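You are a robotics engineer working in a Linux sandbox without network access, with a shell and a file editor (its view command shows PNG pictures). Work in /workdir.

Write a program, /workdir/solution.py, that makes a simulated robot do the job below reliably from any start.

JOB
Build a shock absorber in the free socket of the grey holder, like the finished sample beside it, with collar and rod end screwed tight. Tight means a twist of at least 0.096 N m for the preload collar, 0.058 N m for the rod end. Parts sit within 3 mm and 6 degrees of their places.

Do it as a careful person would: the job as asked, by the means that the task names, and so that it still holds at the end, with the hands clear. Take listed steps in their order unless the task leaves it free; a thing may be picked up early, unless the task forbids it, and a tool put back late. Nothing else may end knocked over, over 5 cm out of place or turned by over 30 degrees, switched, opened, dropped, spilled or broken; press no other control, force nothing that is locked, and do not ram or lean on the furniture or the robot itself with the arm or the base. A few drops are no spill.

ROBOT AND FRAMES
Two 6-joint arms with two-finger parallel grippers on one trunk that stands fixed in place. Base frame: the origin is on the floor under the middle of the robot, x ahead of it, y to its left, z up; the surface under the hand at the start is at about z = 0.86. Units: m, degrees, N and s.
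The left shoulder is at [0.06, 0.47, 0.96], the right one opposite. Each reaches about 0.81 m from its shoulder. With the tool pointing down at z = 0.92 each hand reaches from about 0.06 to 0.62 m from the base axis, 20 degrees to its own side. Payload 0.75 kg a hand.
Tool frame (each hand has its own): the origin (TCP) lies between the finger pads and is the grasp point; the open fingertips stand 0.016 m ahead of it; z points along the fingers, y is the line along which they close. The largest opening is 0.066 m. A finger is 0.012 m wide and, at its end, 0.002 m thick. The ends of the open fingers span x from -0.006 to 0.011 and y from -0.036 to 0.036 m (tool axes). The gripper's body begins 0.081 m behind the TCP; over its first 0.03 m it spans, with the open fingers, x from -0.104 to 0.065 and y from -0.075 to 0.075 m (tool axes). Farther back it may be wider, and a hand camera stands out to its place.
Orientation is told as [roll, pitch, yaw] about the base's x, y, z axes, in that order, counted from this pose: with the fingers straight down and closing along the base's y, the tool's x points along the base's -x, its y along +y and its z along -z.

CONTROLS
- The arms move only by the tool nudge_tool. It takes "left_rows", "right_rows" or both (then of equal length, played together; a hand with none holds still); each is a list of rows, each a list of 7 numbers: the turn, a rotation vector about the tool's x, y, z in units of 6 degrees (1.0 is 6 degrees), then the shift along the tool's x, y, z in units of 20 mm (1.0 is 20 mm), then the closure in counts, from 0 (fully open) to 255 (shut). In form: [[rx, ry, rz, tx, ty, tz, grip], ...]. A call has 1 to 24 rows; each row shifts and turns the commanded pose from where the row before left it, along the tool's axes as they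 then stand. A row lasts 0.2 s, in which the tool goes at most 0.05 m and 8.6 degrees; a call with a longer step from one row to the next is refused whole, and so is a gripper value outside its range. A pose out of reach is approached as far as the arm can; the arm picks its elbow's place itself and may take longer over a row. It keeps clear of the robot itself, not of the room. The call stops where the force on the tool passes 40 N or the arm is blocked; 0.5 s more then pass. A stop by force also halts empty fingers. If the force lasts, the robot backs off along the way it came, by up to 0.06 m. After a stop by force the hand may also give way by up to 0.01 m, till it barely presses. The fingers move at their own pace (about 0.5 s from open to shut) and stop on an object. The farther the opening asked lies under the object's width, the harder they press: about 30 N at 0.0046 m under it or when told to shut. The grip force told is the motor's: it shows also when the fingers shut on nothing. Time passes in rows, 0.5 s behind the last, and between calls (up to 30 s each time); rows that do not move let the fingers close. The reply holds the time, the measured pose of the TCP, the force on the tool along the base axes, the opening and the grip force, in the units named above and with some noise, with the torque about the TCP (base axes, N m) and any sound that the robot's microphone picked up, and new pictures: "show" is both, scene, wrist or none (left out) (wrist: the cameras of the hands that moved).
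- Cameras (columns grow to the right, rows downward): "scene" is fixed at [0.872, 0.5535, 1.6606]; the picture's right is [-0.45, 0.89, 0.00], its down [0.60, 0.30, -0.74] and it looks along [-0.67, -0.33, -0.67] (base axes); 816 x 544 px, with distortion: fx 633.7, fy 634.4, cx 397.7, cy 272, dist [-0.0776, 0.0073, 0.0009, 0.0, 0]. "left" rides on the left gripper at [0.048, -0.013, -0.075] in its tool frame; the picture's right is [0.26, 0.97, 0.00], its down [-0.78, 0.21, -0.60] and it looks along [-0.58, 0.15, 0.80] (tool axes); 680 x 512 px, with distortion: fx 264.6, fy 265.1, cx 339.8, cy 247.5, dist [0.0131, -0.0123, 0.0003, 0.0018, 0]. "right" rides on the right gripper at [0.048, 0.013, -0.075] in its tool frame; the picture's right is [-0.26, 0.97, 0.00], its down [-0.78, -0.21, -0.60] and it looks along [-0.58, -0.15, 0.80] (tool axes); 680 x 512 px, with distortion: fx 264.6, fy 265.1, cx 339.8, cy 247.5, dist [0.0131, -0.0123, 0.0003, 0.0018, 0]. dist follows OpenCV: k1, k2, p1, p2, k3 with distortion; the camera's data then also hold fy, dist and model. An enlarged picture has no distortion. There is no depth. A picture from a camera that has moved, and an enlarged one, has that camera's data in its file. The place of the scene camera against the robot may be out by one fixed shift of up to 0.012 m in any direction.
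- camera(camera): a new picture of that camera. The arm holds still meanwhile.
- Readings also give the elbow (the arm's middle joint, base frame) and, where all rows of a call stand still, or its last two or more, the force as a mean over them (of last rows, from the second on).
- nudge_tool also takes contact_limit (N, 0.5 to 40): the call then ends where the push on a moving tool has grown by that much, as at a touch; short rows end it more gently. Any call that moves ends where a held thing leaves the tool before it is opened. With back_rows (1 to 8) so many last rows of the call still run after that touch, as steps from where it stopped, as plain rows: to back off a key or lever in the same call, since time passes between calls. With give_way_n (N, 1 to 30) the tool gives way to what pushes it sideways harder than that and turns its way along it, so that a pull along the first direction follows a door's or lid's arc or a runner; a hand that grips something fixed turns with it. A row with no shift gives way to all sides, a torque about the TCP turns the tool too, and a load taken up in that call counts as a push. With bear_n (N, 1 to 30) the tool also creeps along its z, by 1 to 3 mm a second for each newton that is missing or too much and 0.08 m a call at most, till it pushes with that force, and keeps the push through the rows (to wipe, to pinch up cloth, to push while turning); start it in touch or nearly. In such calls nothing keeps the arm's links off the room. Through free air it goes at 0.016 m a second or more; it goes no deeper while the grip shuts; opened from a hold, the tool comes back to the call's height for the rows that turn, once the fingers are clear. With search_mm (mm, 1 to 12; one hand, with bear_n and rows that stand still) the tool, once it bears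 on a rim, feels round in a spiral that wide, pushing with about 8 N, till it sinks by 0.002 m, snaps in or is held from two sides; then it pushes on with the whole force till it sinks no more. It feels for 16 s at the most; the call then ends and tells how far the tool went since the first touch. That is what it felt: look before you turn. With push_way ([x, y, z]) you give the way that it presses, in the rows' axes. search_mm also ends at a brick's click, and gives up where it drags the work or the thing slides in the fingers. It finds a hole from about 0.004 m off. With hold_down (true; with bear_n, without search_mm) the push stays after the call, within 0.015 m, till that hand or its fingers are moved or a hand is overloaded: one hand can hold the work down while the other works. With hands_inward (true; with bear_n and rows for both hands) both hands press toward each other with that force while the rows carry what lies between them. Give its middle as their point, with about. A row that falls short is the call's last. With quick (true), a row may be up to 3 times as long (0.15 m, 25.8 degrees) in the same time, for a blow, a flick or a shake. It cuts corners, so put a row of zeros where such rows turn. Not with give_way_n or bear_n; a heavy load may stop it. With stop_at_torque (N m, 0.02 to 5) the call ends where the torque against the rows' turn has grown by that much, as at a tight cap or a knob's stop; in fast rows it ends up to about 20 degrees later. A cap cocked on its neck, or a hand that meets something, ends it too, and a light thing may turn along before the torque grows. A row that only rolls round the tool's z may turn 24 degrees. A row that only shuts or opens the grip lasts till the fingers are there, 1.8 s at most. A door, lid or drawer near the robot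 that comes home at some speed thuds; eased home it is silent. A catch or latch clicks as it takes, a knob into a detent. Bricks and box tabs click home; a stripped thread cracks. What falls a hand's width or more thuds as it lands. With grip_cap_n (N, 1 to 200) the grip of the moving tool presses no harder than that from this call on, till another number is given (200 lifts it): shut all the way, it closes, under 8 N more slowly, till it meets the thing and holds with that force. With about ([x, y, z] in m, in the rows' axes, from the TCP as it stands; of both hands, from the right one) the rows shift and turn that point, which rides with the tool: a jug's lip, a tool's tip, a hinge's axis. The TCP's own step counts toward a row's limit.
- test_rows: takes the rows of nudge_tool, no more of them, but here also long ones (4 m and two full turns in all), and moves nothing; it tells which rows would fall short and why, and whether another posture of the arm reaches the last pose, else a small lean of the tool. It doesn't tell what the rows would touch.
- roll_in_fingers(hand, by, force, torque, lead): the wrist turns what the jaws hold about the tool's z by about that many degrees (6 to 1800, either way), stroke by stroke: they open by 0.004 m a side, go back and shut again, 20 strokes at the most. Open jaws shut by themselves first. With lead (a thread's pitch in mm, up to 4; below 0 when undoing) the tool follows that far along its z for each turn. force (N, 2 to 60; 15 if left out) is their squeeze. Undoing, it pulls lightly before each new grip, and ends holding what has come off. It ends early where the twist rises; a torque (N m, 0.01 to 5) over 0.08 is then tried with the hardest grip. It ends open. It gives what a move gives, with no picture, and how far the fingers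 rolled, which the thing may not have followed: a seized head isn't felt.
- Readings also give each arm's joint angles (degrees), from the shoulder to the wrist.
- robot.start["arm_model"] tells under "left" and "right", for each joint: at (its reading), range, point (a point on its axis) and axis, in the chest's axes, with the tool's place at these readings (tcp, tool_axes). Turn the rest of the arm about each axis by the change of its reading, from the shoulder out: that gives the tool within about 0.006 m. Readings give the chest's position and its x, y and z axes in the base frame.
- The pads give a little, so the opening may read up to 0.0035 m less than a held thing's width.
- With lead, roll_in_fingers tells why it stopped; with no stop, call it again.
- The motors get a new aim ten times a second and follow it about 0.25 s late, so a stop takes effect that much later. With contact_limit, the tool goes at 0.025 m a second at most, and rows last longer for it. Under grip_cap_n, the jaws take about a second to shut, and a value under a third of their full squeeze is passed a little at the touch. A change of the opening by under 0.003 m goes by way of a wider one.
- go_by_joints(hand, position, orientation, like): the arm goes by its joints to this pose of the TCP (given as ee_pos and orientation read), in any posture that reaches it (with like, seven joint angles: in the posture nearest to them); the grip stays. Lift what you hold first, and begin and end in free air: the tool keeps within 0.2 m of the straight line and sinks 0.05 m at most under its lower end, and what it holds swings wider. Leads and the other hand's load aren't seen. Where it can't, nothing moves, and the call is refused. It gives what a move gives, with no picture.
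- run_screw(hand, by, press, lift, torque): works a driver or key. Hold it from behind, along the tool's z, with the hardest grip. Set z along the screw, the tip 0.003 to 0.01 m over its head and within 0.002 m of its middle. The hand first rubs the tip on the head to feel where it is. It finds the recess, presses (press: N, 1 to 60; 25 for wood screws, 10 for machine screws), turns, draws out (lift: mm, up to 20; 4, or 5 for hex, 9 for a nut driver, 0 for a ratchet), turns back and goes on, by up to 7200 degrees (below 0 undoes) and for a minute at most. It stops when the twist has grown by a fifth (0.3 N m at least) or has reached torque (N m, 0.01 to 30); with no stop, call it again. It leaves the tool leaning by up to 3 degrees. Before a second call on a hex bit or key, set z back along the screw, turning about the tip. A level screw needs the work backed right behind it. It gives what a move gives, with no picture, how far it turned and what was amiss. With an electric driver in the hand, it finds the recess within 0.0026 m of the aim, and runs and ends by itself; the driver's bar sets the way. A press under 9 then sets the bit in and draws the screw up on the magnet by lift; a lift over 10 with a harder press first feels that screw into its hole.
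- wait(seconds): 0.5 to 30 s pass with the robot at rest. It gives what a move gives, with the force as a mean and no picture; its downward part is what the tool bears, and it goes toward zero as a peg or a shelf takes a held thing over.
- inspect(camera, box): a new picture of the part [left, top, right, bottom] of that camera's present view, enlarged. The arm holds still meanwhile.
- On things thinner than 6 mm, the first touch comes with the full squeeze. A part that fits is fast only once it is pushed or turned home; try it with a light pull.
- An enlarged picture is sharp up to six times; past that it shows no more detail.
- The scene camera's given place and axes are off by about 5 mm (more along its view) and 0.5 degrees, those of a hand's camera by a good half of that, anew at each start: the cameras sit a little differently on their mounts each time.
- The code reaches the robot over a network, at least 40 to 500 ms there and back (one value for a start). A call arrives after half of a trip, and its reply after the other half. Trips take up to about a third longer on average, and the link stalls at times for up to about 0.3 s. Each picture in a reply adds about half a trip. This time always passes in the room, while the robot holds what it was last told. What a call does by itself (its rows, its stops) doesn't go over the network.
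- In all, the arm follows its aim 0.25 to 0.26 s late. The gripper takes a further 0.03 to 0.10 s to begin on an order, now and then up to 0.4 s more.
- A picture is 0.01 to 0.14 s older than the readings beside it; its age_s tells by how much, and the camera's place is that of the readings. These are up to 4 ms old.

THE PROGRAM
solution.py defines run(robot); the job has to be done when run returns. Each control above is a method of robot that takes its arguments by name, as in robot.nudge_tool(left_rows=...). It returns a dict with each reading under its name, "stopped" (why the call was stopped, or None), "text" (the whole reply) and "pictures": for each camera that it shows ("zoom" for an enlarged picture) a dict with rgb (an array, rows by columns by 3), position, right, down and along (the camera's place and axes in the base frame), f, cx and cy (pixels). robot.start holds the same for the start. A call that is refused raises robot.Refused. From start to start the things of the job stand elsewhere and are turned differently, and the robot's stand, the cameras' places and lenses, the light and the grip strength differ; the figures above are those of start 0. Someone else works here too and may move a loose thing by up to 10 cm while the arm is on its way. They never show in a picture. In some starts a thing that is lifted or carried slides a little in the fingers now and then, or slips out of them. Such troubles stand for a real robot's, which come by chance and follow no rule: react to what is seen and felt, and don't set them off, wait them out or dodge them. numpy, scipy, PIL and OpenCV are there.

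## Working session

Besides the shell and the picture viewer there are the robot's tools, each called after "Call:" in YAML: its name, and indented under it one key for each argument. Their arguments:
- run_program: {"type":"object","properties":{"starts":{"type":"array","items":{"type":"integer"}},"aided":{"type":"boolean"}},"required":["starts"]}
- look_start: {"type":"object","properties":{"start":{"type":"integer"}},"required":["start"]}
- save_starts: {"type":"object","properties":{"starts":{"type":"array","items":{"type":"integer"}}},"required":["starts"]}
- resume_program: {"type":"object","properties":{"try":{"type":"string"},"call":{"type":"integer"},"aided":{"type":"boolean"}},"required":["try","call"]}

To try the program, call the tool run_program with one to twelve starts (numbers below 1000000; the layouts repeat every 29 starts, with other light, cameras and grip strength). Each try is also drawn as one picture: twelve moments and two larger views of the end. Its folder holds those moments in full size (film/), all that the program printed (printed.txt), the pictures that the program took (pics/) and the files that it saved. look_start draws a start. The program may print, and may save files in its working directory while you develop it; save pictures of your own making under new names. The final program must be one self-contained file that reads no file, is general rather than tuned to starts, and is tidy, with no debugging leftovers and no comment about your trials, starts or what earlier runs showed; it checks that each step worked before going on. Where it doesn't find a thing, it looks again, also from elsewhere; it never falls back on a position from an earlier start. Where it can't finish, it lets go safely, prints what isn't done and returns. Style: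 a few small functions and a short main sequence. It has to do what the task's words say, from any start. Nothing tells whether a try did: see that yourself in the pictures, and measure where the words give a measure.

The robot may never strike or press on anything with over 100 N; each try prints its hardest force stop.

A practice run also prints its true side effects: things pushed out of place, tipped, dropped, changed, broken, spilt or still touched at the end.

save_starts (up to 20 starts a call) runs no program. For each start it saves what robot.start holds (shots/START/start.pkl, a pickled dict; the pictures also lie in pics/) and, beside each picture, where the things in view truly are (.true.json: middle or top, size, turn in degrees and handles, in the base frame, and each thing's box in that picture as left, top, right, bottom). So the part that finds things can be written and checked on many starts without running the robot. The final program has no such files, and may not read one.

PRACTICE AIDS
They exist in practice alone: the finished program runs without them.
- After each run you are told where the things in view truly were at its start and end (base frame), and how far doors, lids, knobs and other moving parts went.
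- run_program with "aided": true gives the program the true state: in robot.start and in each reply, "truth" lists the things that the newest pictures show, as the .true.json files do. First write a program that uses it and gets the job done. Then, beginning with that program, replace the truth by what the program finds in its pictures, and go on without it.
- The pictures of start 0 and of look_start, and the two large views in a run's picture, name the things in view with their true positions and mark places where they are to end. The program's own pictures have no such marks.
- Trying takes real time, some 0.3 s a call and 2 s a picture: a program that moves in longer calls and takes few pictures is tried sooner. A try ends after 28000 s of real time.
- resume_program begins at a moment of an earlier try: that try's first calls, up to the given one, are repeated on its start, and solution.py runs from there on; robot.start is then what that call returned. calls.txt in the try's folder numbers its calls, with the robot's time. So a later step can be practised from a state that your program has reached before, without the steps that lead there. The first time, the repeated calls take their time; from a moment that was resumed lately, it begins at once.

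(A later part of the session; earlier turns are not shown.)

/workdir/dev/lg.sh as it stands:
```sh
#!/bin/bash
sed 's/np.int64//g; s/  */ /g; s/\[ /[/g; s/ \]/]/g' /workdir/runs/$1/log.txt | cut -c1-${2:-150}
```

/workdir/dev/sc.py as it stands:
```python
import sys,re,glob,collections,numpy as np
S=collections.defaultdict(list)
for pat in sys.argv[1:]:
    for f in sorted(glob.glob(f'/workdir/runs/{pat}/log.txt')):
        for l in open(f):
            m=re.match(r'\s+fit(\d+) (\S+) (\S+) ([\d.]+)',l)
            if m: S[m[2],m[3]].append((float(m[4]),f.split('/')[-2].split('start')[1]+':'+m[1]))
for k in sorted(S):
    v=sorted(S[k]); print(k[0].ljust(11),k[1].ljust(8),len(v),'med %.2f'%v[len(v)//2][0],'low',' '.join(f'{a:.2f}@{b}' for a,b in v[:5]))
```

```bash
cd /workdir; for k in 120 140; do echo "#### $k"; dev/lg.sh 025_start$k 150 | grep -v route; done; echo "#### 133"; dev/lg.sh 025_start133 150 | grep -v route | head -75
```

```text
#### 120
travel err [-0.1 -2.8 -0.6] l n=3 t=7 corner [199.9 167.3 289.4] F [-2.5, 5.5, -5.4] open 66.1 q [64 0 70 0 111 54]
 fit001 find_mount FINGERS 0.69 off [1. -4.8 -0. -0. 0. 0.1] at [207.5 161. 305.2]
travel err [0.2 1.7 4.2] l n=5 t=10 corner [200.2 171.5 294.2] F [1.0, -5.6, 3.7] open 66.1 q [80 -12 86 -26 95 65]
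likely_places shock spring [[365, 22], [432, 115], [582, 38], [398, 122]]
 fit002 sight HOLDER 0.17 off [15.1 12.8 35. -5.1 1.6 8.3] at [15.1 12.8 35.]
 fit003 sight HOLDER 0.18 off [3.7 -32.5 8.2 -6.9 7.7 1.8] at [3.7 -32.5 8.2]
 fit004 sight HOLDER 0.22 off [25.7 -20.5 29.5 4. 4.2 -2.2] at [25.7 -20.5 29.5]
travel err [0.8 2.1 -0.9] l n=10 t=18 corner [330.8 332.1 269.1] F [-0.5, -1.2, 0.0] open 66.1 q [10 -26 106 27 78 -50]
likely_places shock spring [[462, -15], [370, 75], [398, 168], [412, 138]]
 fit005 sight HOLDER 0.67 off [11.2 -28.4 -12. 0.9 1.4 1.4] at [11.2 -28.4 -12.]
learn left offsets [-1.8 -3.5 -0.4 -1. 3.4 -0.6] origin [464.2 49.9 859. 2.2 0. 1.5]
travel err [-3.2 -1.1 -1.9] l n=13 t=23 corner [-113.2 9. 198.1] F [-4.4, 8.9, -4.6] open 66.1 q [62 26 58 -12 82 36]
 fit006 sight HOLDER 0.28 off [26.5 7.4 6.8 -1.1 1.1 -1.7] at [26.5 7.4 6.8]
travel err [3.5 -1. 2.3] l n=15 t=27 corner [-126.4 88.9 187.3] F [4.3, -5.8, 2.5] open 66.1 q [53 -2 102 1 47 -2]
 fit007 sight HOLDER 0.38 off [29.9 -5.4 13.7 1.9 1.4 -1.3] at [29.9 -5.4 13.7]
travel err [-2. 1.3 -2.1] l n=17 t=31 corner [-172. -18.6 167.9] F [-1.7, 9.3, -2.9] open 66.1 q [76 28 64 -28 83 75]
 fit008 sight HOLDER 0.25 off [21.7 14.8 6.6 -1. -2.8 1.2] at [21.7 14.8 6.6]
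travel err [-1.8 0.6 -0.5] l n=19 t=34 corner [-169.3 -22. 179.5] F [-3.2, 11.8, -4.5] open 66.1 q [74 37 46 -25 98 83]
 fit009 sight HOLDER 0.27 off [21.4 25.6 2.3 -2.2 -0.1 1.1] at [21.4 25.6 2.3]
travel err [0.1 -2.1 1.4] l n=21 t=38 corner [-120. -2.1 171.4] F [2.4, -8.4, 1.2] open 66.1 q [70 17 83 -33 58 60]
 fit010 sight HOLDER 0.30 off [17.6 19.3 6.9 2. -1.7 1.3] at [17.6 19.3 6.9]
!! TROUBLE in calibrate : the holder is not seen well enough
== end real 73 cpu 5
#### 140
travel err [0.1 -0.2 -3.4] l n=3 t=7 corner [200.1 170. 286.6] F [-2.6, 4.8, -5.6] open 65.9 q [64 -1 71 0 110 53]
 fit001 find_mount FINGERS 0.72 off [-1. -0.9 2.6 -0.1 0. 0.] at [210.3 167.1 299.8]
travel err [-0.6 0.5 5.4] l n=5 t=10 corner [199.4 170.2 295.4] F [1.6, -5.7, 4.4] open 65.9 q [80 -12 85 -26 95 66]
likely_places shock spring [[325, -42], [472, 102], [432, 110], [595, 15]]
 fit002 sight HOLDER 0.13 off [-18.7 -37.5 -12.2 3.5 -2.5 -1.4] at [-18.7 -37.5 -12.2]
 fit003 sight HOLDER 0.19 off [42.1 -35.3 -13. -1.5 0.6 -3.4] at [42.1 -35.3 -13.]
 fit004 sight HOLDER 0.20 off [49.2 -35.7 4.7 -2. 2.5 -3.2] at [49.2 -35.7 4.7]
travel err [0.9 2.3 -2.4] l n=10 t=16 corner [330.8 332.3 267.6] F [-3.6, -0.8, -3.3] open 65.9 q [10 -26 106 26 78 -50]
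likely_places shock spring [[502, -30], [340, 20], [462, 122], [440, 158]]
 fit005 sight HOLDER 0.68 off [18.2 -22.3 -5.9 1.8 -1. -2.] at [18.2 -22.3 -5.9]
learn left offsets [-3.3 -2.4 -0.1 0.8 4.3 -0.1] origin [505.9 37.6 858.9 1.5 0.4 -0.8]
travel err [-2. -1.5 -1.1] l n=13 t=22 corner [-112. 8.6 198.9] F [-3.7, 8.5, -3.4] open 65.9 q [59 32 46 -11 84 28]
 fit006 sight HOLDER 0.27 off [22.6 20. 5.2 -2. 0.8 8.8] at [22.6 20. 5.2]
travel err [1.4 -1.5 4.2] l n=15 t=26 corner [-128.5 88.4 189.2] F [5.1, -6.3, 1.8] open 65.9 q [48 3 94 6 48 -13]
 fit007 sight HOLDER 0.45 off [31.8 13.8 3.7 -1.1 -1.2 0.4] at [31.8 13.8 3.7]
travel err [-2.3 0.6 -1.7] l n=17 t=30 corner [-172.4 -19.3 168.3] F [-2.8, 10.2, -3.0] open 65.9 q [72 30 58 -29 80 67]
 fit008 sight HOLDER 0.26 off [16.5 27.4 4.8 -2.1 2. 10.3] at [16.5 27.4 4.8]
travel err [-0.4 0.5 -1.9] l n=19 t=33 corner [-179.1 -11. 178.] F [-4.4, 12.0, -5.1] open 65.9 q [72 35 46 -26 94 78]
 fit009 sight HOLDER 0.22 off [-16.3 19.4 35.8 2.7 -5.6 -4.3] at [-16.3 19.4 35.8]
travel err [1.9 -0.8 2.3] l n=21 t=37 corner [-118.1 -0.9 172.3] F [3.7, -8.0, 0.6] open 65.9 q [66 20 77 -31 54 52]
 fit010 sight HOLDER 0.23 off [-1.4 31.3 28.5 4.1 -2.7 -6.3] at [-1.4 31.3 28.5]
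!! TROUBLE in calibrate : the holder is not seen well enough
== end real 73 cpu 5
#### 133
travel err [0.9 0. -1.7] l n=3 t=6 corner [200.9 170.1 288.3] F [-1.6, 5.3, -4.7] open 66.0 q [63 -1 71 0 110 53]
 fit001 find_mount FINGERS 0.65 off [-1. -3.4 4.1 -0.1 0. 0.1] at [210.7 164.8 300.]
travel err [-0.3 0.5 2.7] l n=5 t=9 corner [199.8 170.4 292.7] F [0.8, -5.3, 4.0] open 66.0 q [80 -12 86 -26 95 66]
likely_places shock spring [[358, 20], [462, 55], [422, 70]]
 fit002 sight HOLDER 0.15 off [2.6 9.5 42.7 3.8 -2.9 -6.7] at [2.6 9.5 42.7]
 fit003 sight HOLDER 0.17 off [20. -9.1 29.3 3.5 -0. -6.] at [20. -9.1 29.3]
 fit004 sight HOLDER 0.15 off [11.4 0.9 23.8 0.9 2.8 1.9] at [11.4 0.9 23.8]
travel err [1.3 -0.3 1.4] l n=10 t=14 corner [331.5 329.6 271.4] F [-1.1, -1.2, 0.3] open 66.0 q [10 -26 105 27 77 -50]
likely_places shock spring [[455, -72], [348, 52], [408, 100]]
 fit005 sight HOLDER 0.34 off [13.5 -30.1 -3.7 3.6 -3. -0.9] at [13.5 -30.1 -3.7]
 fit006 sight HOLDER 0.15 off [-26. -26.4 -23.9 5.1 -0.8 -3.] at [-26. -26.4 -23.9]
 fit007 sight HOLDER 0.29 off [15.4 -25.9 17.8 2.4 -5.6 -5.5] at [15.4 -25.9 17.8]
travel err [-0.3 -0.2 -3.9] l n=15 t=20 corner [229.8 150.1 266.1] F [-2.2, 5.1, -5.0] open 66.0 q [66 0 75 -9 100 54]
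likely_places shock spring [[450, 48], [422, 58]]
 fit008 sight HOLDER 0.16 off [13.1 -34.3 26. -6.5 -0.9 6.2] at [13.1 -34.3 26.]
 fit009 sight HOLDER 0.15 off [37.9 -26.5 -2.6 -5. 5.4 4.8] at [37.9 -26.5 -2.6]
travel err [-0.2 0.9 -0.] l n=19 t=24 corner [279.7 80.9 240.] F [-1.0, 2.7, -0.9] open 66.0 q [73 10 71 -28 90 71]
likely_places shock spring [[365, -2], [492, -95], [465, 42], [428, 48]]
 fit010 sight HOLDER 0.17 off [5.4 -1.6 42.1 5.8 0.3 -9.] at [5.4 -1.6 42.1]
 fit011 sight HOLDER 0.73 off [41.8 -18.1 -18.2 4.8 1.2 0.6] at [41.8 -18.1 -18.2]
learn left offsets [2.4 -4.7 0.3 2.1 5.2 1.] origin [492.4 -24. 859.7 3.6 3.3 0.8]
travel err [0.4 -0.2 0.9] l n=23 t=28 corner [-149.7 81.5 200.9] F [-5.1, 8.4, -4.1] open 66.0 q [57 33 44 -13 90 32]
 fit012 sight HOLDER 0.21 off [3.1 -2.2 -12.8 -0.4 -0.4 -1.7] at [3.1 -2.2 -12.8]
travel err [1.5 1. 1.5] l n=25 t=31 corner [-128.5 91. 186.5] F [5.3, -7.5, 1.4] open 66.0 q [50 17 76 -1 56 -3]
 fit013 sight HOLDER 0.30 off [2.4 -21.3 4.4 -4. -1. -3.] at [2.4 -21.3 4.4]
travel err [-0.6 -1. -0.5] l n=27 t=35 corner [-189.1 39.4 169.5] F [-4.0, 10.8, -3.3] open 66.0 q [69 38 45 -28 90 65]
 fit014 sight HOLDER 0.75 off [-4.6 -17.2 21.9 0.1 1.5 0.6] at [-4.6 -17.2 21.9]
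learn left offsets [1.6 -3.8 -0.4 2.9 4.7 2.2] origin [494.5 -43.3 873.3 2.6 5.1 2.6]
travel err [1.5 -0.4 -3.6] l n=29 t=37 corner [-205.7 116.3 176.4] F [0.3, -2.1, -3.1] open 66.0 q [67 33 45 -25 103 76]
 fit015 sight HOLDER 0.78 off [-3.8 0.7 -4.6 0.1 -0.4 -0.9] at [-3.8 0.7 -4.6]
learn left offsets [2.2 -2.4 -0.2 2.4 3.5 4.6] origin [496.1 -45.8 860. 2.6 3.9 3.1]
travel err [0.2 2.6 2.] l n=31 t=41 corner [-127.9 26.4 172.] F [-4.1, 9.8, -3.8] open 66.0 q [64 37 46 -30 74 46]
 fit016 sight HOLDER 0.73 off [-3.9 -10.6 0.9 -0.9 0.8 0.5] at [-3.9 -10.6 0.9]
learn left offsets [1.2 -2.1 -0.4 2.9 2.3 3.] origin [501.9 -59.2 860. 1.5 4.5 2.6]
travel err [0.3 -0.2 -2.8] r n=35 t=51 corner [200.3 -170.3 287.2] F [-2.6, -4.9, -4.3] open 66.0 q [64 -1 71 0 110 54]
 fit017 find_mount FINGERS 0.67 off [0.5 3.1 -1.5 -0. -0. 0.1] at [208.7 -165.7 304.5]
travel err [-0.8 0.7 4.5] r n=37 t=53 corner [199.2 -169.1 294.5] F [1.3, 4.5, 3.5] open 66.0 q [80 -11 85 -26 95 66]
likely_places shock spring [[585, -132], [398, -60]]
 fit018 sight HOLDER 0.67 off [-34.5 -5.1 30.4 -0.4 -4.8 1.4] at [-34.5 -5.1 30.4]
learn right offsets [-4.8 4.8 0.4 0.6 -5.4 0.2] origin [586.3 -61.4 861.2 -0.8 -4.4 -1.1]
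travel err [0. 0.7 -0.2] r n=40 t=57 corner [-109.9 -49.4 199.8] F [-5.6, -7.4, -4.5] open 66.0 q [51 19 58 -12 83 22]
 fit019 sight HOLDER 0.25 off [-5.4 -23. -26.3 4.2 6.4 -4.4] at [-5.4 -23. -26.3]
travel err [0.6 -0.8 3.1] r n=42 t=60 corner [-129.3 -130.8 188.1] F [5.1, 4.9, 3.2] open 66.0 q [38 -5 98 12 51 -28]
 fit020 sight HOLDER 0.19 off [-3.1 -22.1 -7. -3.2 -0.7 1.1] at [-3.1 -22.1 -7.]
travel err [-1.1 0.1 -4.] r n=44 t=64 corner [-171.3 -20.1 166.] F [-3.2, -5.7, -3.5] open 66.0 q [65 16 73 -32 77 66]
 fit021 sight HOLDER 0.73 off [-9.3 -17.8 -27.2 -1. 1. 1.5] at [-9.3 -17.8 -27.2]
learn right offsets [-7.1 1.6 -0.4 3.8 -5. 0.3] origin [581.5 -83.7 858.7 3. -2.5 -2.5]
travel err [0.3 -1.6 -1.7] r n=46 t=66 corner [-152.8 33. 178.3] F [-3.8, -9.4, -2.9] open 66.0 q [65 33 46 -29 95 73]
 fit022 sight HOLDER 0.75 off [6.1 -4.8 -4.6 -0. -0.4 -0.4] at [6.1 -4.8 -4.6]
learn right offsets [-5.8 0.3 0. 3.9 -2.1 3.3] origin [565.9 -98.2 860. 2.9 -2.1 -5.4]
travel err [0.3 1.4 2.1] r n=48 t=70 corner [-119.8 -38.6 172.1] F [4.6, 7.0, 1.9] open 66.0 q [56 5 96 -36 47 50]
 fit023 sight HOLDER 0.73 off [-8.1 4.3 4. 0.5 1.1 0.9] at [-8.1 4.3 4.]
learn right offsets [-5.6 -0.1 -0.5 4.3 0.8 1.3] origin [552.3 -106.7 862.9 0.9 -0.4 -4.4]
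== saved before_body at call 49 real 118 cpu 10
travel err [0.4 -1. 0.1] r n=50 t=74 corner [-344.1 -86.6 290.8] F [0.1, 0.1, -3.4] open 66.0 q [86 -12 87 -31 94 64]
 fit024 sight HOLDER 0.65 off [-0.1 1.1 0.3 -0.2 -0.1 -0.] at [-0.1 1.1 0.3]
learn right offsets [-5.4 -0.2 -0.4 4.4 1.2 1.4] origin [549.3 -108.6 860.7 0.4 -0.2 -4.5]
likely_places shock body [[-61, 82], [-172, 0], [-115, 42], [-23, -76]]
 fit025 survey BODY 0.73 off [11.7 7.1 -2.1 0. -0.1 -1.5] at [-49.1 88.7 -2.1]
likely_places preload collar [[-147, -93], [-3, -145], [-64, 94]]
 fit026 survey COLLAR 0.68 off [-0.4 -0.8 -1.4 -0. 0.1 0.6] at [-147.8 -94. -1.4]
likely_places bump stop [[2, -147], [101, -157], [-147, -93]]
 fit027 survey STOP 0.82 off [-0.5 1.3 -0.3 -0. -0. 0.5] at [1.6 -145.4 -0.3]
likely_places shock spring [[-131, 16]]
 fit028 survey SPRING 0.58 off [0. -9.9 1.2 0.2 -0.1 33.] at [-122.3 21. 1.2]
likely_places spring cup [[-112, -231], [81, 95], [-34, 96], [-2, -92]]
 fit029 survey CUP 0.66 off [2.6 0.8 0.1 -0. -0. 0.8] at [-109.1 -230. 0.1]
likely_places rod end [[-43, -153], [77, -274], [96, -99], [-28, 16]]
 fit030 survey ROD_END 0.74 off [-1.4 -5.5 0.4 -0.1 -0. 5.8] at [-48. -151.3 0.4]
plan_way --- shock body left lean 45 take -50 put -50 margin 16 ()
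travel err [-3.1 1.1 -2.5] l n=61 t=87 corner [-60.9 100.3 87.5] F [-4.7, 4.3, -0.2] open 66.0 q [47 23 88 -1 29 -3]
 fit031 find BODY 0.47 off [-0.9 -15.6 -1.2 -0.1 0.4 -0.8] at [-45. 73.7 -1.2]
 fit032 find BODY 0.44 off [-1.2 -15.3 -1.1 0. 0.5 8.6] at [-45.4 73.8 -1.1]
!! TROUBLE in find : the shock body is not where it was seen
travel err [0.1 -0.8 -4.3] r n=66 t=96 corner [-342.3 -87.3 286.9] F [0.3, -4.1, -3.1] open 66.0 q [86 -11 87 -31 93 64]
```

```bash
cd /workdir && dev/lg.sh 025_start128 170 | grep -v route | sed -n '/before_end/,$p' | head -70; python3 dev/sc.py '025_*'
```

```text
== saved before_end at call 358 real 833 cpu 29
plan_way --- rod end left lean 30 take -65 put -50 margin 26 ()
travel err [-1.4 0.6 -0.7] l n=359 t=482 corner [-122.1 -76. 37.8] F [-2.0, 5.6, 0.7] open 65.9 q [64 21 94 1 33 -3]
 fit089 find ROD_END 0.76 off [0.5 0. 1.7 0.2 -0.1 1.2] at [-113. -92. 1.7]
 fit090 find ROD_END 0.81 off [0. 0.1 -0. 0.1 -0. 0.9] at [-113. -91.9 1.7]
sink True err [0.6 1.2 0.6] l n=365 t=486 corner [-112.1 -91.1 5.8] F [0.6, 0.0, 1.9] open 31.1 q [64 27 93 1 27 -3]
settle err [-0.7 0.4 -1.1]
 fit091 check ROD_END 0.90 off [-0.5 -0.3 0.4 0.2 -0.4 0.2] at [-112.8 -92.2 37.3]
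check held [8.6 -0.5 16.6 -101.5 -116.2 28.1] open 12.2
travel err [5.8 0.5 4.7] l n=371 t=496 corner [-33.1 48.1 151.6] F [5.0, -4.8, 0.5] open 12.2 q [47 4 97 1 45 -4]
 fit092 check ROD_END 0.89 off [-0.2 0.8 0.1 -0.3 -0.1 -0.6] at [-33.3 47.3 151.4]
check held [9.2 -0.7 16.2 -101. -117. 27.7] open 12.2
 fit093 sight HOLDER 0.72 off [-0.2 -0.2 0.3 0.1 0.2 -0.] at [-0.2 -0.2 0.3]
learn left offsets [-0. -0.1 0.2 0.6 2.2 -0.1] origin [416.1 67.1 858.2 0.2 0.2 -0.5]
 fit094 check ROD_END 0.90 off [0.4 -0.4 -0.4 0.7 0.2 -1.1] at [0.5 -0.6 135.9]
check held [9. -0.3 16.8 -99.3 -117.3 27.8] open 12.2
 fit095 find_axis BUILD 0.61 off [0.1 0.7 0.7 -0.3 -0.3 0.2] at [0.1 0.7 0.7]
sink True err [0. -2.1 -0.2] l n=378 t=502 corner [-0.8 0.2 129.8] F [-0.4, -0.3, 2.8] open 12.2 q [48 16 84 1 47 -3]
settle err [-0.3 0. -3.2]
sink True err [-0.3 0. 0.8] l n=384 t=508 corner [-1.1 2.3 124.3] F [1.2, -2.9, 1.8] open 12.2 q [48 17 84 0 48 -3]
sink True err [-0.3 0. 0.2] l n=384 t=508 corner [-1.1 2.3 124.3] F [1.2, -2.9, 1.8] open 12.2 q [48 17 84 0 48 -3]
 fit096 check ROD_END 0.88 off [0. 0.1 -0.3 -1. -0. -1.7] at [-0.8 1.6 123.4]
check held [9.3 -0.2 17. -98. -119.1 26.4] open 12.2
 fit097 find_axis BUILD 0.67 off [0.3 -0.4 -0. -0.1 -0.1 -0.1] at [0.5 0.3 0.7]
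 fit098 seated ROD_END 0.80 off [-0.2 0.7 0.3 0.4 -0.1 1.5] at [-0.8 1.7 123.8]
seated rod end [-0.5 0.5 123.1 0.4 0. 31.5]
plan_strokes left (35, (5), (-100))
travel err [-1.5 0.5 0.4] l n=390 t=512 corner [-29. 31.3 154.2] F [4.3, -6.1, 1.1] open 27.4 q [49 5 95 0 42 0]
 fit099 sight HOLDER 0.73 off [-0.1 1.3 0.7 -0.1 -0.2 0.2] at [-0.1 1.3 0.7]
learn left offsets [0. -0.1 0.2 0.6 2.2 -0.1] origin [415.9 68.2 858.7 0.1 -0. -0.3]
 fit100 find_axis BUILD 0.65 off [0.7 -0.7 0. -0.3 -0.1 -0.1] at [0.7 -0.7 0.]
 fit101 seated ROD_END 0.80 off [-0.4 0.8 0.1 0.5 0.1 1.] at [-0.3 0.4 123.2]
seated rod end [-0.7 0.5 123.2 0.5 0.2 31.]
turn -59>-100 tq [0.02, -0.07, -0.11] idle 0.02 off [-0.8 -0.7 0.9]
turn -10>-100 tq [0.0, -0.01, -0.07] idle -0.01 off [-0.2 0.8 -0.3]
turn -10>-100 tq [0.02, -0.05, -0.06] idle -0.01 off [-1.2 -0.2 -1.1]
 fit102 find_axis BUILD 0.62 off [-1.3 -0.6 -0.1 -0.1 0.1 -0.2] at [-0.6 -1.3 -0.1]
 fit103 seated ROD_END 0.88 off [-0.2 0.6 -0.5 0.7 -0. 6.3] at [-0.6 0.2 122.6]
seated rod end [-0. 0.6 122.7 0.7 -0.1 -8.7]
turn -9>-100 tq [-0.04, -0.05, -0.09] idle -0.04 off [0.9 -0. 0.3]
turn -10>-100 tq [-0.0, -0.01, 0.02] idle -0.01 off [3.2 1.1 0.8]
turn -10>-100 tq [-0.1, -0.11, -0.07] idle -0.04 off [0.1 0.7 -0.3]
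 fit104 find_axis BUILD 0.57 off [-0.2 0.1 0.1 0. 0.1 -0.1] at [-0.8 -1.1 0.]
 fit105 seated ROD_END 0.93 off [0. 0.1 -0.9 0.1 -0.3 5.6] at [-0.7 -0.3 121.7]
seated rod end [-0.1 0. 121.7 0.3 -0.2 80.6]
turn -10>-100 tq [-0.05, -0.04, -0.01] idle -0.04 off [-1.1 -1.8 0.]
turn -10>-100 tq [-0.02, -0.04, -0.07] idle -0.04 off [-1.5 -0.1 -2.]
turn -10>-100 tq [-0.04, -0.05, -0.1] idle -0.04 off [0.6 -1. -0.2]
 fit106 find_axis BUILD 0.58 off [0. -0.3 0.2 -0.3 -0.1 -0.1] at [-0.8 -1.4 0.2]
 fit107 seated ROD_END 0.91 off [-0.1 0.5 -0. 0.9 -0. 6.6] at [-0.7 0.5 121.9]
seated rod end [0.1 0.5 121.7 0.9 -0.1 -8.4]
turn -9>-100 tq [-0.03, -0.02, -0.08] idle -0.04 off [-0.7 0.2 -0.]
turn -10>-100 tq [-0.07, -0.1, -0.09] idle -0.05 off [-1.5 -1.3 0.5]
turn -10>-100 tq [-0.06, -0.06, -0.01] idle -0.05 off [1.7 0.1 -0.4]
 fit108 find_axis BUILD 0.59 off [-0.1 0. -0.2 0. 0.2 -0.1] at [-0.8 -1.4 0.]
 fit109 seated ROD_END 0.92 off [-0.2 0.1 1.8 0. -0.4 5.7] at [-0.7 -0.3 120.6]
seated rod end [-0.2 -0.2 120.6 0.3 -0.3 80.7]
turn -10>-100 tq [-0.07, -0.02, -0.07] idle -0.05 off [-1.5 -0.1 -1.2]
torque mean 0.00 open 12.2 grip 32.6
turn -10>-100 tq [0.02, -0.01, -0.03] idle -0.05 off [0.1 -0. 0.]
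turn -10>-100 tq [-0.07, -0.09, -0.14] idle -0.05 off [-0.7 -0.2 0.3]
 fit110 find_axis BUILD 0.58 off [-0.1 0.1 0.1 0.1 -0.1 -0.2] at [-1. -1.3 0.1]
 fit111 seated ROD_END 0.89 off [0.1 0.6 0. 0.7 -0.1 -8.3] at [-0.8 0.4 120.7]
seated rod end [0.1 0.6 120.6 0.7 -0.1 -8.3]
turn -9>-100 tq [0.01, -0.03, -0.08] idle -0.05 off [0.2 1.5 -0.1]
turn -10>-100 tq [-0.08, 0.01, -0.09] idle -0.05 off [-0.3 1.3 -0.4]
torque mean -0.02 open 12.2 grip 32.8
turn -10>-100 tq [-0.1, 0.03, -0.01] idle -0.05 off [0.6 -0.3 -0.]
 fit112 find_axis BUILD 0.59 off [0.2 0.2 -0.1 0.1 0. -0.2] at [-0.8 -1.1 0.]
 fit113 seated ROD_END 0.95 off [-0. 0. -1.1 0.1 -0.3 7.1] at [-0.6 -0.4 119.5]
check       BODY     37 med 0.76 low 0.59@89:031 0.64@89:032 0.65@138:029 0.65@138:033 0.67@89:029
check       COLLAR   36 med 0.76 low 0.67@89:039 0.69@138:038 0.71@117:039 0.71@89:037 0.71@89:041
check       CUP      36 med 0.83 low 0.75@89:090 0.75@89:092 0.76@128:084 0.77@128:082 0.77@138:114
check       ROD_END  36 med 0.81 low 0.72@118:097 0.72@138:120 0.73@118:099 0.73@118:101 0.74@89:097
check       SPRING   42 med 0.71 low 0.53@116:073 0.54@116:072 0.59@138:098 0.60@138:099 0.62@117:082
check       STOP     36 med 0.90 low 0.81@135:064 0.81@135:069 0.83@135:065 0.83@135:067 0.84@89:068
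find        BODY     34 med 0.64 low 0.23@133:157 0.25@133:178 0.27@133:094 0.27@133:116 0.29@133:137
find        COLLAR   18 med 0.75 low 0.62@89:034 0.71@135:035 0.71@89:035 0.72@118:034 0.72@127:037
find        CUP      18 med 0.78 low 0.65@89:085 0.69@118:084 0.69@89:086 0.71@138:107 0.73@135:082
find        ROD_END  24 med 0.81 low 0.32@128:157 0.38@128:156 0.38@128:209 0.39@128:162 0.41@128:208
find        SPRING   22 med 0.67 low 0.56@138:097 0.57@118:071 0.61@116:070 0.63@117:079 0.64@116:071
find        STOP     18 med 0.91 low 0.80@116:061 0.84@116:060 0.86@117:069 0.87@128:059 0.88@135:062
find_axis   BUILD    303 med 0.65 low 0.24@128:123 0.25@128:250 0.27@128:197 0.32@128:193 0.33@128:124
find_axis   HOLDER   9 med 0.81 low 0.73@138:032 0.75@89:030 0.77@116:030 0.78@117:031 0.81@135:032
find_mount  FINGERS  22 med 0.68 low 0.63@127:009 0.64@118:009 0.65@133:001 0.65@138:012 0.66@89:001
seated      BODY     9 med 0.66 low 0.59@89:033 0.63@116:032 0.65@118:032 0.65@127:035 0.66@128:031
seated      COLLAR   103 med 0.78 low 0.71@138:063 0.72@138:065 0.72@89:046 0.73@127:072 0.73@128:058
seated      CUP      9 med 0.82 low 0.70@89:094 0.75@128:088 0.77@118:093 0.82@116:090 0.82@135:091
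seated      ROD_END  126 med 0.87 low 0.26@128:125 0.38@128:199 0.40@128:252 0.65@128:248 0.72@128:195
seated      SPRING   9 med 0.76 low 0.66@89:084 0.68@138:106 0.74@135:081 0.76@116:080 0.76@127:094
seated      STOP     9 med 0.89 low 0.86@116:069 0.87@135:071 0.88@118:069 0.88@138:095 0.89@128:068
sight       HOLDER   312 med 0.68 low 0.11@116:002 0.13@140:002 0.14@133:147 0.14@135:012 0.15@133:002
survey      BODY     80 med 0.31 low 0.09@133:089 0.09@133:152 0.11@133:068 0.11@133:173 0.14@133:131
survey      COLLAR   17 med 0.63 low 0.56@138:021 0.59@133:037 0.60@116:018 0.60@133:163 0.61@133:100
survey      CUP      20 med 0.64 low 0.13@127:021 0.13@127:022 0.23@127:023 0.61@133:040 0.62@136:021
survey      ROD_END  91 med 0.27 low 0.00@128:134 0.00@128:135 0.00@128:213 0.00@128:214 0.08@128:189
survey      SPRING   17 med 0.71 low 0.52@138:023 0.58@133:028 0.65@117:022 0.65@136:020 0.69@118:021
survey      STOP     17 med 0.80 low 0.75@128:019 0.76@117:021 0.79@116:023 0.79@127:019 0.79@135:022
```

```bash
cd /workdir && dev/lg.sh 025_start128 200 | grep -v route | sed -n '/fit113/,$p' | head -50; cat dev/lg.sh; for k in 89 116 117 118 127 128 135 136 138; do echo "## $k"; grep -E "^learn" runs/025_start$k/log.txt | awk '$2=="left"{l=$0} $2=="right"{r=$0} END{print l; print r}'; grep -E "sight HOLDER" runs/025_start$k/log.txt | head -16 | awk '{printf "%s ", $4} END{print ""}'; done
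```

```text
 fit113 seated ROD_END 0.95 off [-0. 0. -1.1 0.1 -0.3 7.1] at [-0.6 -0.4 119.5]
seated rod end [-0. -0. 119.5 0.2 -0.2 82.1]
turn -9>-100 tq [-0.03, 0.01, -0.1] idle -0.05 off [-0.8 0.3 -0.2]
turn -10>-100 tq [-0.03, -0.01, -0.06] idle -0.05 off [0.6 -0.5 0.4]
turn -10>-100 tq [-0.01, -0.07, -0.1] idle -0.05 off [1. 0.6 0.8]
 fit114 find_axis BUILD 0.58 off [0. -0.2 -0. -0.1 -0.2 -0.1] at [-0.7 -1.3 0.]
 fit115 seated ROD_END 0.89 off [0.1 0.8 0.1 0.6 0.1 6.6] at [-0.8 0.4 119.6]
seated rod end [0.3 0.8 119.6 0.6 0. -8.4]
turn -10>-100 tq [0.01, -0.01, 0.02] idle -0.04 off [1.1 0.2 -0.2]
turn -10>-100 tq [-0.05, -0.08, -0.06] idle -0.05 off [-0.4 -0.7 -0.]
turn -10>-100 tq [0.0, -0.02, 0.01] idle -0.04 off [-0.2 1.6 -2.2]
 fit116 find_axis BUILD 0.55 off [0.1 0.3 -0. 0.2 0.2 -0.1] at [-0.7 -1. -0.]
 fit117 seated ROD_END 0.88 off [-0.1 -0.2 -1.1 -0.2 -0.2 -7.5] at [-0.7 -0.5 118.5]
seated rod end [-0.2 0.1 118.5 -0.3 0.1 -97.5]
torque mean 0.04 open 5.9 grip 32.8
turn -9>-100 tq [-0.04, -0.0, 0.06] idle -0.04 off [1. 0.5 -0.1]
torque mean 0.10 open 12.2 grip 32.8
turn -10>-40 STUCK tq [-0.0, 0.06, 0.09] idle -0.04 off [2.3 -0.3 1.7]
 fit118 find_axis BUILD 0.56 off [0.6 1.3 0.1 0.4 0. 0.3] at [-0.1 0.3 0.1]
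 fit119 seated ROD_END 0.91 off [-0. 0.3 -0. -0.3 -0.4 -4.9] at [0.2 0.2 118.5]
seated rod end [0.1 0.3 118.5 -0.4 -0.3 -34.9]
torque mean 0.04 open 12.2 grip 32.7
torque mean 0.08 open 12.2 grip 32.9
turn -36>-100 STUCK tq [0.09, 0.08, 0.21] idle -0.04 off [-0.8 -0.1 -0.8]
 fit120 find_axis BUILD 0.55 off [-0.7 -1.2 -0.4 -0.3 -0. -0.2] at [-0.8 -0.9 -0.3]
 fit121 seated ROD_END 0.92 off [-0.2 -0.1 -0. 0.1 0.2 -6.4] at [-0.7 -0.5 118.1]
seated rod end [-0.1 0.2 118.4 0.2 0.1 -96.4]
 >> 604 nudge_tool stopped in row 4 (left hand): the held thing left the tool; the commanded pose is now the measured one []
!! TROUBLE in send : stopped in row 4 (left hand): the held thing left the tool; the commanded pose is now the measured one
travel err [0.5 -0.8 -2.6] r n=609 t=865 corner [-129.6 -131. 182.4] F [-2.6, -4.6, -2.1] open 65.9 q [62 0 97 -6 48 10]
 fit122 sight HOLDER 0.66 off [-0.5 -0. -0.6 -0.4 -0.2 0.4] at [-0.5 -0. -0.6]
learn right offsets [-0. -0.1 -0.3 0.8 1.3 -0.2] origin [420. 71.5 859.4 -0.1 0.1 0.2]
 fit123 find_axis BUILD 0.24 off [0.1 -1.4 -1. 0.3 -0.8 -0.1] at [0.1 -1.4 -1.]
 fit124 find_axis BUILD 0.33 off [4.3 -0.1 1.9 -0.5 2.8 0.3] at [4.3 -0.1 1.9]
 fit125 seated ROD_END 0.26 off [1.8 -0.4 -2.4 -0. 0. 4.8] at [1. -1.5 117.4]
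 fit126 seated ROD_END 0.78 off [-0. 9.6 -1.8 -5.2 1.2 -2.6] at [9.6 0. 121.]
!! TROUBLE in seated : the rod end is not seen in its place
travel err [1.2 -1.6 1.] r n=615 t=869 corner [-220.2 -242.6 291.] F [0.9, 0.1, -3.6] open 65.9 q [80 -12 87 -27 93 65]
 fit127 sight HOLDER 0.72 off [-0.3 0.2 0.6 0.1 -0. -0.1] at [-0.3 0.2 0.6]
learn right offsets [-0. -0.2 -0.3 0.8 1.3 -0.2] origin [419.7 71.7 860.2 0. 0. 0.2]
likely_places rod end [[84, -272], [142, -280], [-32, -94], [-27, 11]]
 fit128 survey ROD_END 0.28 off [1.6 -5.7 0.1 0. 0. -1.4] at [-30.9 -99.8 0.1]
 fit129 survey ROD_END 0.37 off [-4.1 19.8 0.4 -0. -0. -0.3] at [-11.1 339.3 0.4]
 fit130 survey ROD_END 0.39 off [11.1 22.3 0.5 -0. 0. 1.3] at [54.5 339.4 0.5]
travel err [-0.8 -2.7 -3.] l n=623 t=878 corner [-217.1 98.9 288.3] F [-0.6, 4.4, -4.8] open 65.9 q [80 -11 86 -27 93 65]
 fit131 sight HOLDER 0.80 off [0.4 -1.2 -0.5 -0. 0.3 -0.2] at [0.4 -1.2 -0.5]
learn left offsets [-0. -0. 0.2 0.6 2.2 -0.1] origin [416.3 67.3 858.1 0.1 0.3 -0.4]
likely_places rod end [[-114, 329], [86, -284], [118, -314], [-28, -85]]
 fit132 survey ROD_END 0.15 off [-1.4 1. 0. 0. 0. -4.] at [-115.4 330. 0.]
 fit133 survey ROD_END 0.32 off [-10. 26.8 0.4 -0. 0. -1.2] at [77. 352.8 0.4]
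#!/bin/bash
sed 's/np.int64//g; s/  */ /g; s/\[ /[/g; s/ \]/]/g' /workdir/runs/$1/log.txt | cut -c1-${2:-150}
## 89
learn left offsets [-0.   0.3  0.2 -0.  -0.5 -0.9] origin [475.4  69.2 856.1   0.3   0.8  -0.3]
learn right offsets [-0.  -0.2 -0.   2.7 -0.   0.7] origin [467.5  77.5 857.6   0.    0.1   1.1]
0.21 0.63 0.59 0.57 0.57 0.55 0.62 0.23 0.57 0.63 0.64 0.66 0.66 0.68 0.64 0.68 
## 116
learn left offsets [ 0.1 -0.1 -0.1 -1.3 -0.6  5.1] origin [428.9 -76.1 860.6   0.4   0.5   0.2]
learn right offsets [ 0.  -0.1  0.2 -1.6  0.7 -0.7] origin [424.4 -84.6 859.5   0.1  -0.   -0.3]
0.11 0.69 0.25 0.25 0.22 0.73 0.68 0.70 0.73 0.69 0.71 0.74 0.74 0.73 0.68 0.68 
## 117
learn left offsets [-0.  -0.4 -0.1  0.4 -1.1  1.1] origin [ 478.8 -130.8  861.2    0.1    0.2   -0.2]
learn right offsets [ 0.   0.4 -0.2 -1.8  1.2  3.5] origin [ 473.6 -135.9  857.1   -0.1    0.5   -0.5]
0.60 0.63 0.68 0.72 0.73 0.74 0.50 0.29 0.20 0.69 0.70 0.68 0.69 0.72 0.72 0.66 
## 118
learn left offsets [ 0.   0.3 -0.1  0.1 -0.3 -1.1] origin [474.9  69.2 856.5   0.3   0.8  -0.2]
learn right offsets [-0.  -0.2 -0.1  2.8 -0.   0.7] origin [467.2  77.4 860.3   0.2   0.2   0.4]
0.21 0.79 0.69 0.71 0.70 0.72 0.73 0.20 0.64 0.70 0.66 0.70 0.70 0.71 0.65 0.72 
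## 127
learn left offsets [ 0.  -0.5 -0.   0.1  2.4 -1.8] origin [467.7 -30.9 863.    0.2  -0.2  -0.2]
learn right offsets [ 0.   0.2  0.1 -0.9  1.9  4. ] origin [469.6 -32.9 858.2  -0.1   0.1   0.1]
0.23 0.70 0.75 0.75 0.69 0.75 0.73 0.69 0.69 0.66 0.68 0.69 0.68 0.67 0.73 0.81 
## 128
learn left offsets [-0.  -0.   0.1  0.6  2.2  0.1] origin [416.   67.4 859.3  -0.   -0.   -0.1]
learn right offsets [-0.  -0.2 -0.   0.7  1.1 -0.3] origin [420.6  71.7 859.9   0.2   0.    0.2]
0.16 0.80 0.71 0.72 0.71 0.70 0.72 0.71 0.69 0.65 0.71 0.68 0.69 0.68 0.81 0.71 
## 135
learn left offsets [-0.  -0.1 -0.2  0.7 -1.5 -1.2] origin [480.6  17.2 859.8   0.6   0.1  -0.4]
learn right offsets [-0.  -0.   0.1 -0.6 -1.1 -0.6] origin [480.2  18.1 859.5   0.1   0.   -0. ]
0.23 0.20 0.17 0.68 0.27 0.76 0.72 0.77 0.73 0.14 0.70 0.69 0.67 0.71 0.72 0.72 
## 136
learn left offsets [-0.  -0.4 -0.7  2.9  1.7  4.7] origin [464.  -38.9 864.5   0.3  -0.3  -1.2]
learn right offsets [ 0.   0.1 -0.3 -0.5  1.   1.1] origin [474.8 -32.4 858.   -0.2   0.3  -0.1]
0.25 0.75 0.75 0.77 0.77 0.83 0.77 0.64 0.68 0.62 0.65 0.66 0.67 0.67 0.74 0.79 
## 138
learn left offsets [-0.1 -0.2 -0.1  2.7 -0.4 -1.2] origin [ 517.9 -139.3  859.8   -0.1    0.5   -0.9]
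learn right offsets [ 0.  -0.  -0.1 -1.5 -0.5  1. ] origin [ 529.9 -134.6  860.3    0.     0.1   -0.5]
0.23 0.44 0.30 0.29 0.75 0.71 0.73 0.74 0.76 0.77 0.63 0.65 0.60 0.64 0.66 0.66 
```

```bash
cd /workdir && for k in 89 116 117 118 127 135 136 138; do echo "## $k"; dev/lg.sh 025_start$k 110 | sed -n '/before_end/,$p' | grep -E "^(turn|torque|plan_strokes|seated)|>>" > /tmp/l.txt; grep plan_ /tmp/l.txt; n=$(grep -n STUCK /tmp/l.txt | head -1 | cut -d: -f1); tail -n +$((n-4)) /tmp/l.txt | sed 's/seated rod end/  seat/; s/torque mean/  mean/; s/ grip.*//' | head -22; done; sed -n 600,610p runs/025_start128/calls.txt | cut -c1-200
```

```text
## 89
plan_strokes left (35, (10), (-95))
  seat [-0.2 1.2 119.4 0.3 1. -1.8]
  mean 0.05 open 12.3
turn -2>-95 tq [0.02, 0.02, 0.08] idle -0.03 off [2. 0. -0.5]
  mean 0.13 open 6.2
turn -5>-35 STUCK tq [0.02, 0.08, 0.04] idle -0.03 off [2.6 -0.1 1.]
  seat [-0.8 0.5 119.2 -0.2 1.3 59.8]
  mean 0.05 open 6.2
  mean 0.06 open 6.3
turn -31>-95 tq [0.04, 0.04, 0.12] idle -0.03 off [0.9 1.4 -1.2]
  seat [-0. 1.1 119.3 0.5 -0. -0.8]
  mean 0.10 open 12.6
turn -1>-32 STUCK tq [0.04, 0.12, 0.18] idle -0.03 off [3.1 0.8 0.]
  seat [-0.3 0.3 118.8 -0. 0.2 -25.3]
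  mean 0.10 open 12.4
turn -26>-60 STUCK tq [0.12, 0.18, 0.17] idle -0.03 off [0.7 1.8 -0.3]
  seat [-0.1 0.3 118.8 0.6 -0.5 -25.7]
## 116
plan_strokes right (35, (100), (-5))
  seat [-0.1 0.1 118.4 0.2 -0.4 -4.7]
  mean 0.02 open 6.0
  mean 0.07 open 6.0
  mean 0.13 open 6.0
turn 86>-5 STUCK tq [0.09, 0.09, 0.15] idle -0.03 off [-0.2 1.8 0.1]
  seat [-0.2 0.2 119. -0.4 0.5 -94.1]
  mean 0.18 open 12.2
turn 87>56 STUCK tq [0.09, 0.15, 0.21] idle -0.03 off [-0.6 1.8 2.7]
  seat [0.2 0.2 118.5 0.4 0.5 60.]
  mean 0.17 open 12.3
turn 61>28 STUCK tq [0.15, 0.21, 0.23] idle -0.03 off [-0.6 1.7 -0.6]
  seat [0.7 0.3 118.1 0.6 0.6 33.5]
## 117
plan_strokes right (35, (90), (-15))
turn 75>-15 tq [-0.06, 0.0, -0.13] idle -0.06 off [-0.6 -0.6 -0.8]
  mean -0.03 open 12.2
turn 75>-15 tq [0.02, -0.04, -0.07] idle -0.06 off [0.4 0.2 -1.]
  mean 0.10 open 6.1
turn 75>45 STUCK tq [-0.04, -0.07, 0.1] idle -0.06 off [1. 1.5 1.]
  seat [-0.4 -0.5 119.4 -0.6 0. -44.6]
turn 45>-15 tq [0.1, -0.01, -0.07] idle -0.06 off [-0.2 -1.1 0.4]
  mean 0.05 open 12.2
turn 75>-15 tq [-0.01, -0.01, 0.12] idle -0.06 off [-0.6 2.8 -0.2]
  mean 0.07 open 6.1
turn 75>45 STUCK tq [-0.01, 0.12, 0.12] idle -0.06 off [0.8 2.7 1.2]
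  seat [-0.2 -0.4 119. -0.7 0.6 -42.2]
  mean 0.08 open 6.1
turn 47>16 STUCK tq [0.12, 0.12, 0.14] idle -0.05 off [-1. -0.9 -2.9]
  seat [-0.2 -0.1 118.4 -0.5 0.6 -71.7]
## 118
plan_strokes left (35, (10), (-95))
  seat [-0.2 0.5 119.1 0.3 -0.3 -4.9]
turn -5>-95 tq [-0.04, -0.07, -0.06] idle -0.06 off [0. 0.3 -1.]
  mean 0.02 open 6.1
  mean 0.09 open 6.1
turn -5>-65 STUCK tq [-0.06, 0.09, 0.09] idle -0.06 off [0.2 0.1 0.1]
  seat [-0.4 0.2 118.9 0.5 0.6 29.5]
  mean -0.01 open 4.3
turn -61>-95 tq [0.09, 0.09, 0.09] idle -0.06 off [-1.5 1.7 0.5]
  seat [-0.4 0.5 118.9 0.3 -0.2 4.]
  mean 0.13 open 12.2
turn 4>-29 STUCK tq [0.09, 0.09, 0.2] idle -0.06 off [0.9 -0.4 0.9]
  seat [-0.5 0.3 118.7 -0.3 0.1 -24.7]
  mean 0.08 open 12.4
turn -25>-60 STUCK tq [0.09, 0.2, 0.17] idle -0.05 off [-0.9 -0.7 -0.5]
  seat [-0.2 0.1 118.4 -0.1 0.2 -54.2]
## 127
plan_strokes right (35, (100), (-5))
  seat [-0.5 0. 118.8 -0.7 0.6 -92.4]
  mean 0.05 open 12.5
turn 86>-5 tq [0.02, 0.01, 0.09] idle -0.03 off [-0.7 0.1 3.3]
  mean 0.11 open 6.4
turn 85>55 STUCK tq [0.01, 0.09, 0.16] idle -0.03 off [-0.8 0.7 1.1]
  seat [-0.3 -0.1 118.8 -0.8 0.3 -29.7]
  mean 0.11 open 6.7
turn 58>27 STUCK tq [0.09, 0.16, 0.24] idle -0.03 off [-0.3 0.7 -0.8]
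  seat [-0.6 -0.2 118.9 -0.5 0.4 -57.6]
  mean 0.16 open 10.4
turn 30>-5 STUCK tq [0.16, 0.24, 0.19] idle -0.03 off [1.6 0.5 3.3]
  seat [-0.6 0.1 119.1 -0.6 0.6 -70.4]
## 135
plan_strokes left (40, (5), (-100))
  mean 0.00 open 11.9
  mean 0.01 open 11.9
turn -4>-100 tq [0.03, -0.01, 0.08] idle -0.05 off [-0.1 -0.6 0.6]
  mean 0.06 open 5.9
turn -10>-40 STUCK tq [-0.01, 0.08, 0.13] idle -0.05 off [0.2 -1.4 1.]
  seat [-0.1 -0.3 118.6 0.1 1. 53.5]
  mean 0.10 open 5.9
turn -35>-68 STUCK tq [0.08, 0.13, 0.22] idle -0.05 off [-0.1 -0.5 -0.4]
  seat [-0. -0.1 118.8 0.1 0.8 25.5]
  mean 0.11 open 5.9
turn -63>-82 STUCK tq [0.13, 0.22, 0.14] idle -0.05 off [-1.3 1. -0.2]
  seat [-0.1 -0.2 118.8 -0. -0.1 11.8]
## 136
plan_strokes right (35, (100), (-5))
  mean 0.01 open 12.2
  mean 0.02 open 12.2
turn 85>-5 tq [0.08, 0.07, 0.06] idle -0.03 off [-1.3 1.3 -0.9]
  mean 0.13 open 6.0
turn 85>55 STUCK tq [0.07, 0.06, 0.26] idle -0.03 off [-0.2 0.6 0.5]
  seat [-0.3 -0.2 118.9 -0.8 0.5 -34.]
  mean 0.12 open 6.2
turn 57>26 STUCK tq [0.06, 0.26, 0.27] idle -0.03 off [-0.1 0.1 0.5]
  seat [-0.1 -0. 118.5 -1.1 1. -62.3]
  mean 0.08 open 4.8
turn 29>-5 tq [0.26, 0.27, 0.18] idle -0.02 off [-0.5 0. 3.]
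  mean 0.07 open 6.8
turn 85>-5 tq [0.03, -0.08, 0.25] idle -0.02 off [0.3 -0.8 -6.4]
  seat [-0.8 -0.2 119. -1. 0.2 -82.4]
  mean 0.08 open 13.0
  mean 0.13 open 6.0
turn 99>-5 STUCK tq [0.08, -0.12, 0.21] idle -0.02 off [0.3 -1.1 -0.7]
  seat [-0.6 -0.2 118.7 -0.6 0.9 -86.8]
## 138
plan_strokes right (35, (90), (-15))
  mean 0.04 open 11.9
  mean 0.08 open 11.9
turn 76>-15 tq [0.06, 0.13, 0.12] idle -0.02 off [-1.8 1.6 -0.]
  mean 0.11 open 6.1
turn 75>45 STUCK tq [0.13, 0.12, 0.15] idle -0.02 off [0.4 2.2 1.6]
  seat [-0.6 -0.5 119. -0.4 0.3 -44.1]
  mean 0.14 open 6.1
turn 47>16 STUCK tq [0.12, 0.15, 0.23] idle -0.02 off [-0.7 1.8 -1.3]
  seat [-0.3 -0.2 118.9 -0.7 0.8 -72.7]
  mean 0.20 open 6.1
turn 18>-15 STUCK tq [0.15, 0.23, 0.36] idle -0.02 off [-1.2 0.6 0.8]
  seat [-0.4 0.2 119. 0.8 0.3 77.8]
600 845.1 s inspect
601 849.1 s nudge_tool
602 850.5 s nudge_tool
603 852.3 s nudge_tool
604 853.7 s nudge_tool
605 855.1 s nudge_tool
606 856.5 s nudge_tool
607 860.3 s nudge_tool
608 861.1 s go_by_joints
609 864.7 s nudge_tool
610 864.8 s inspect
```

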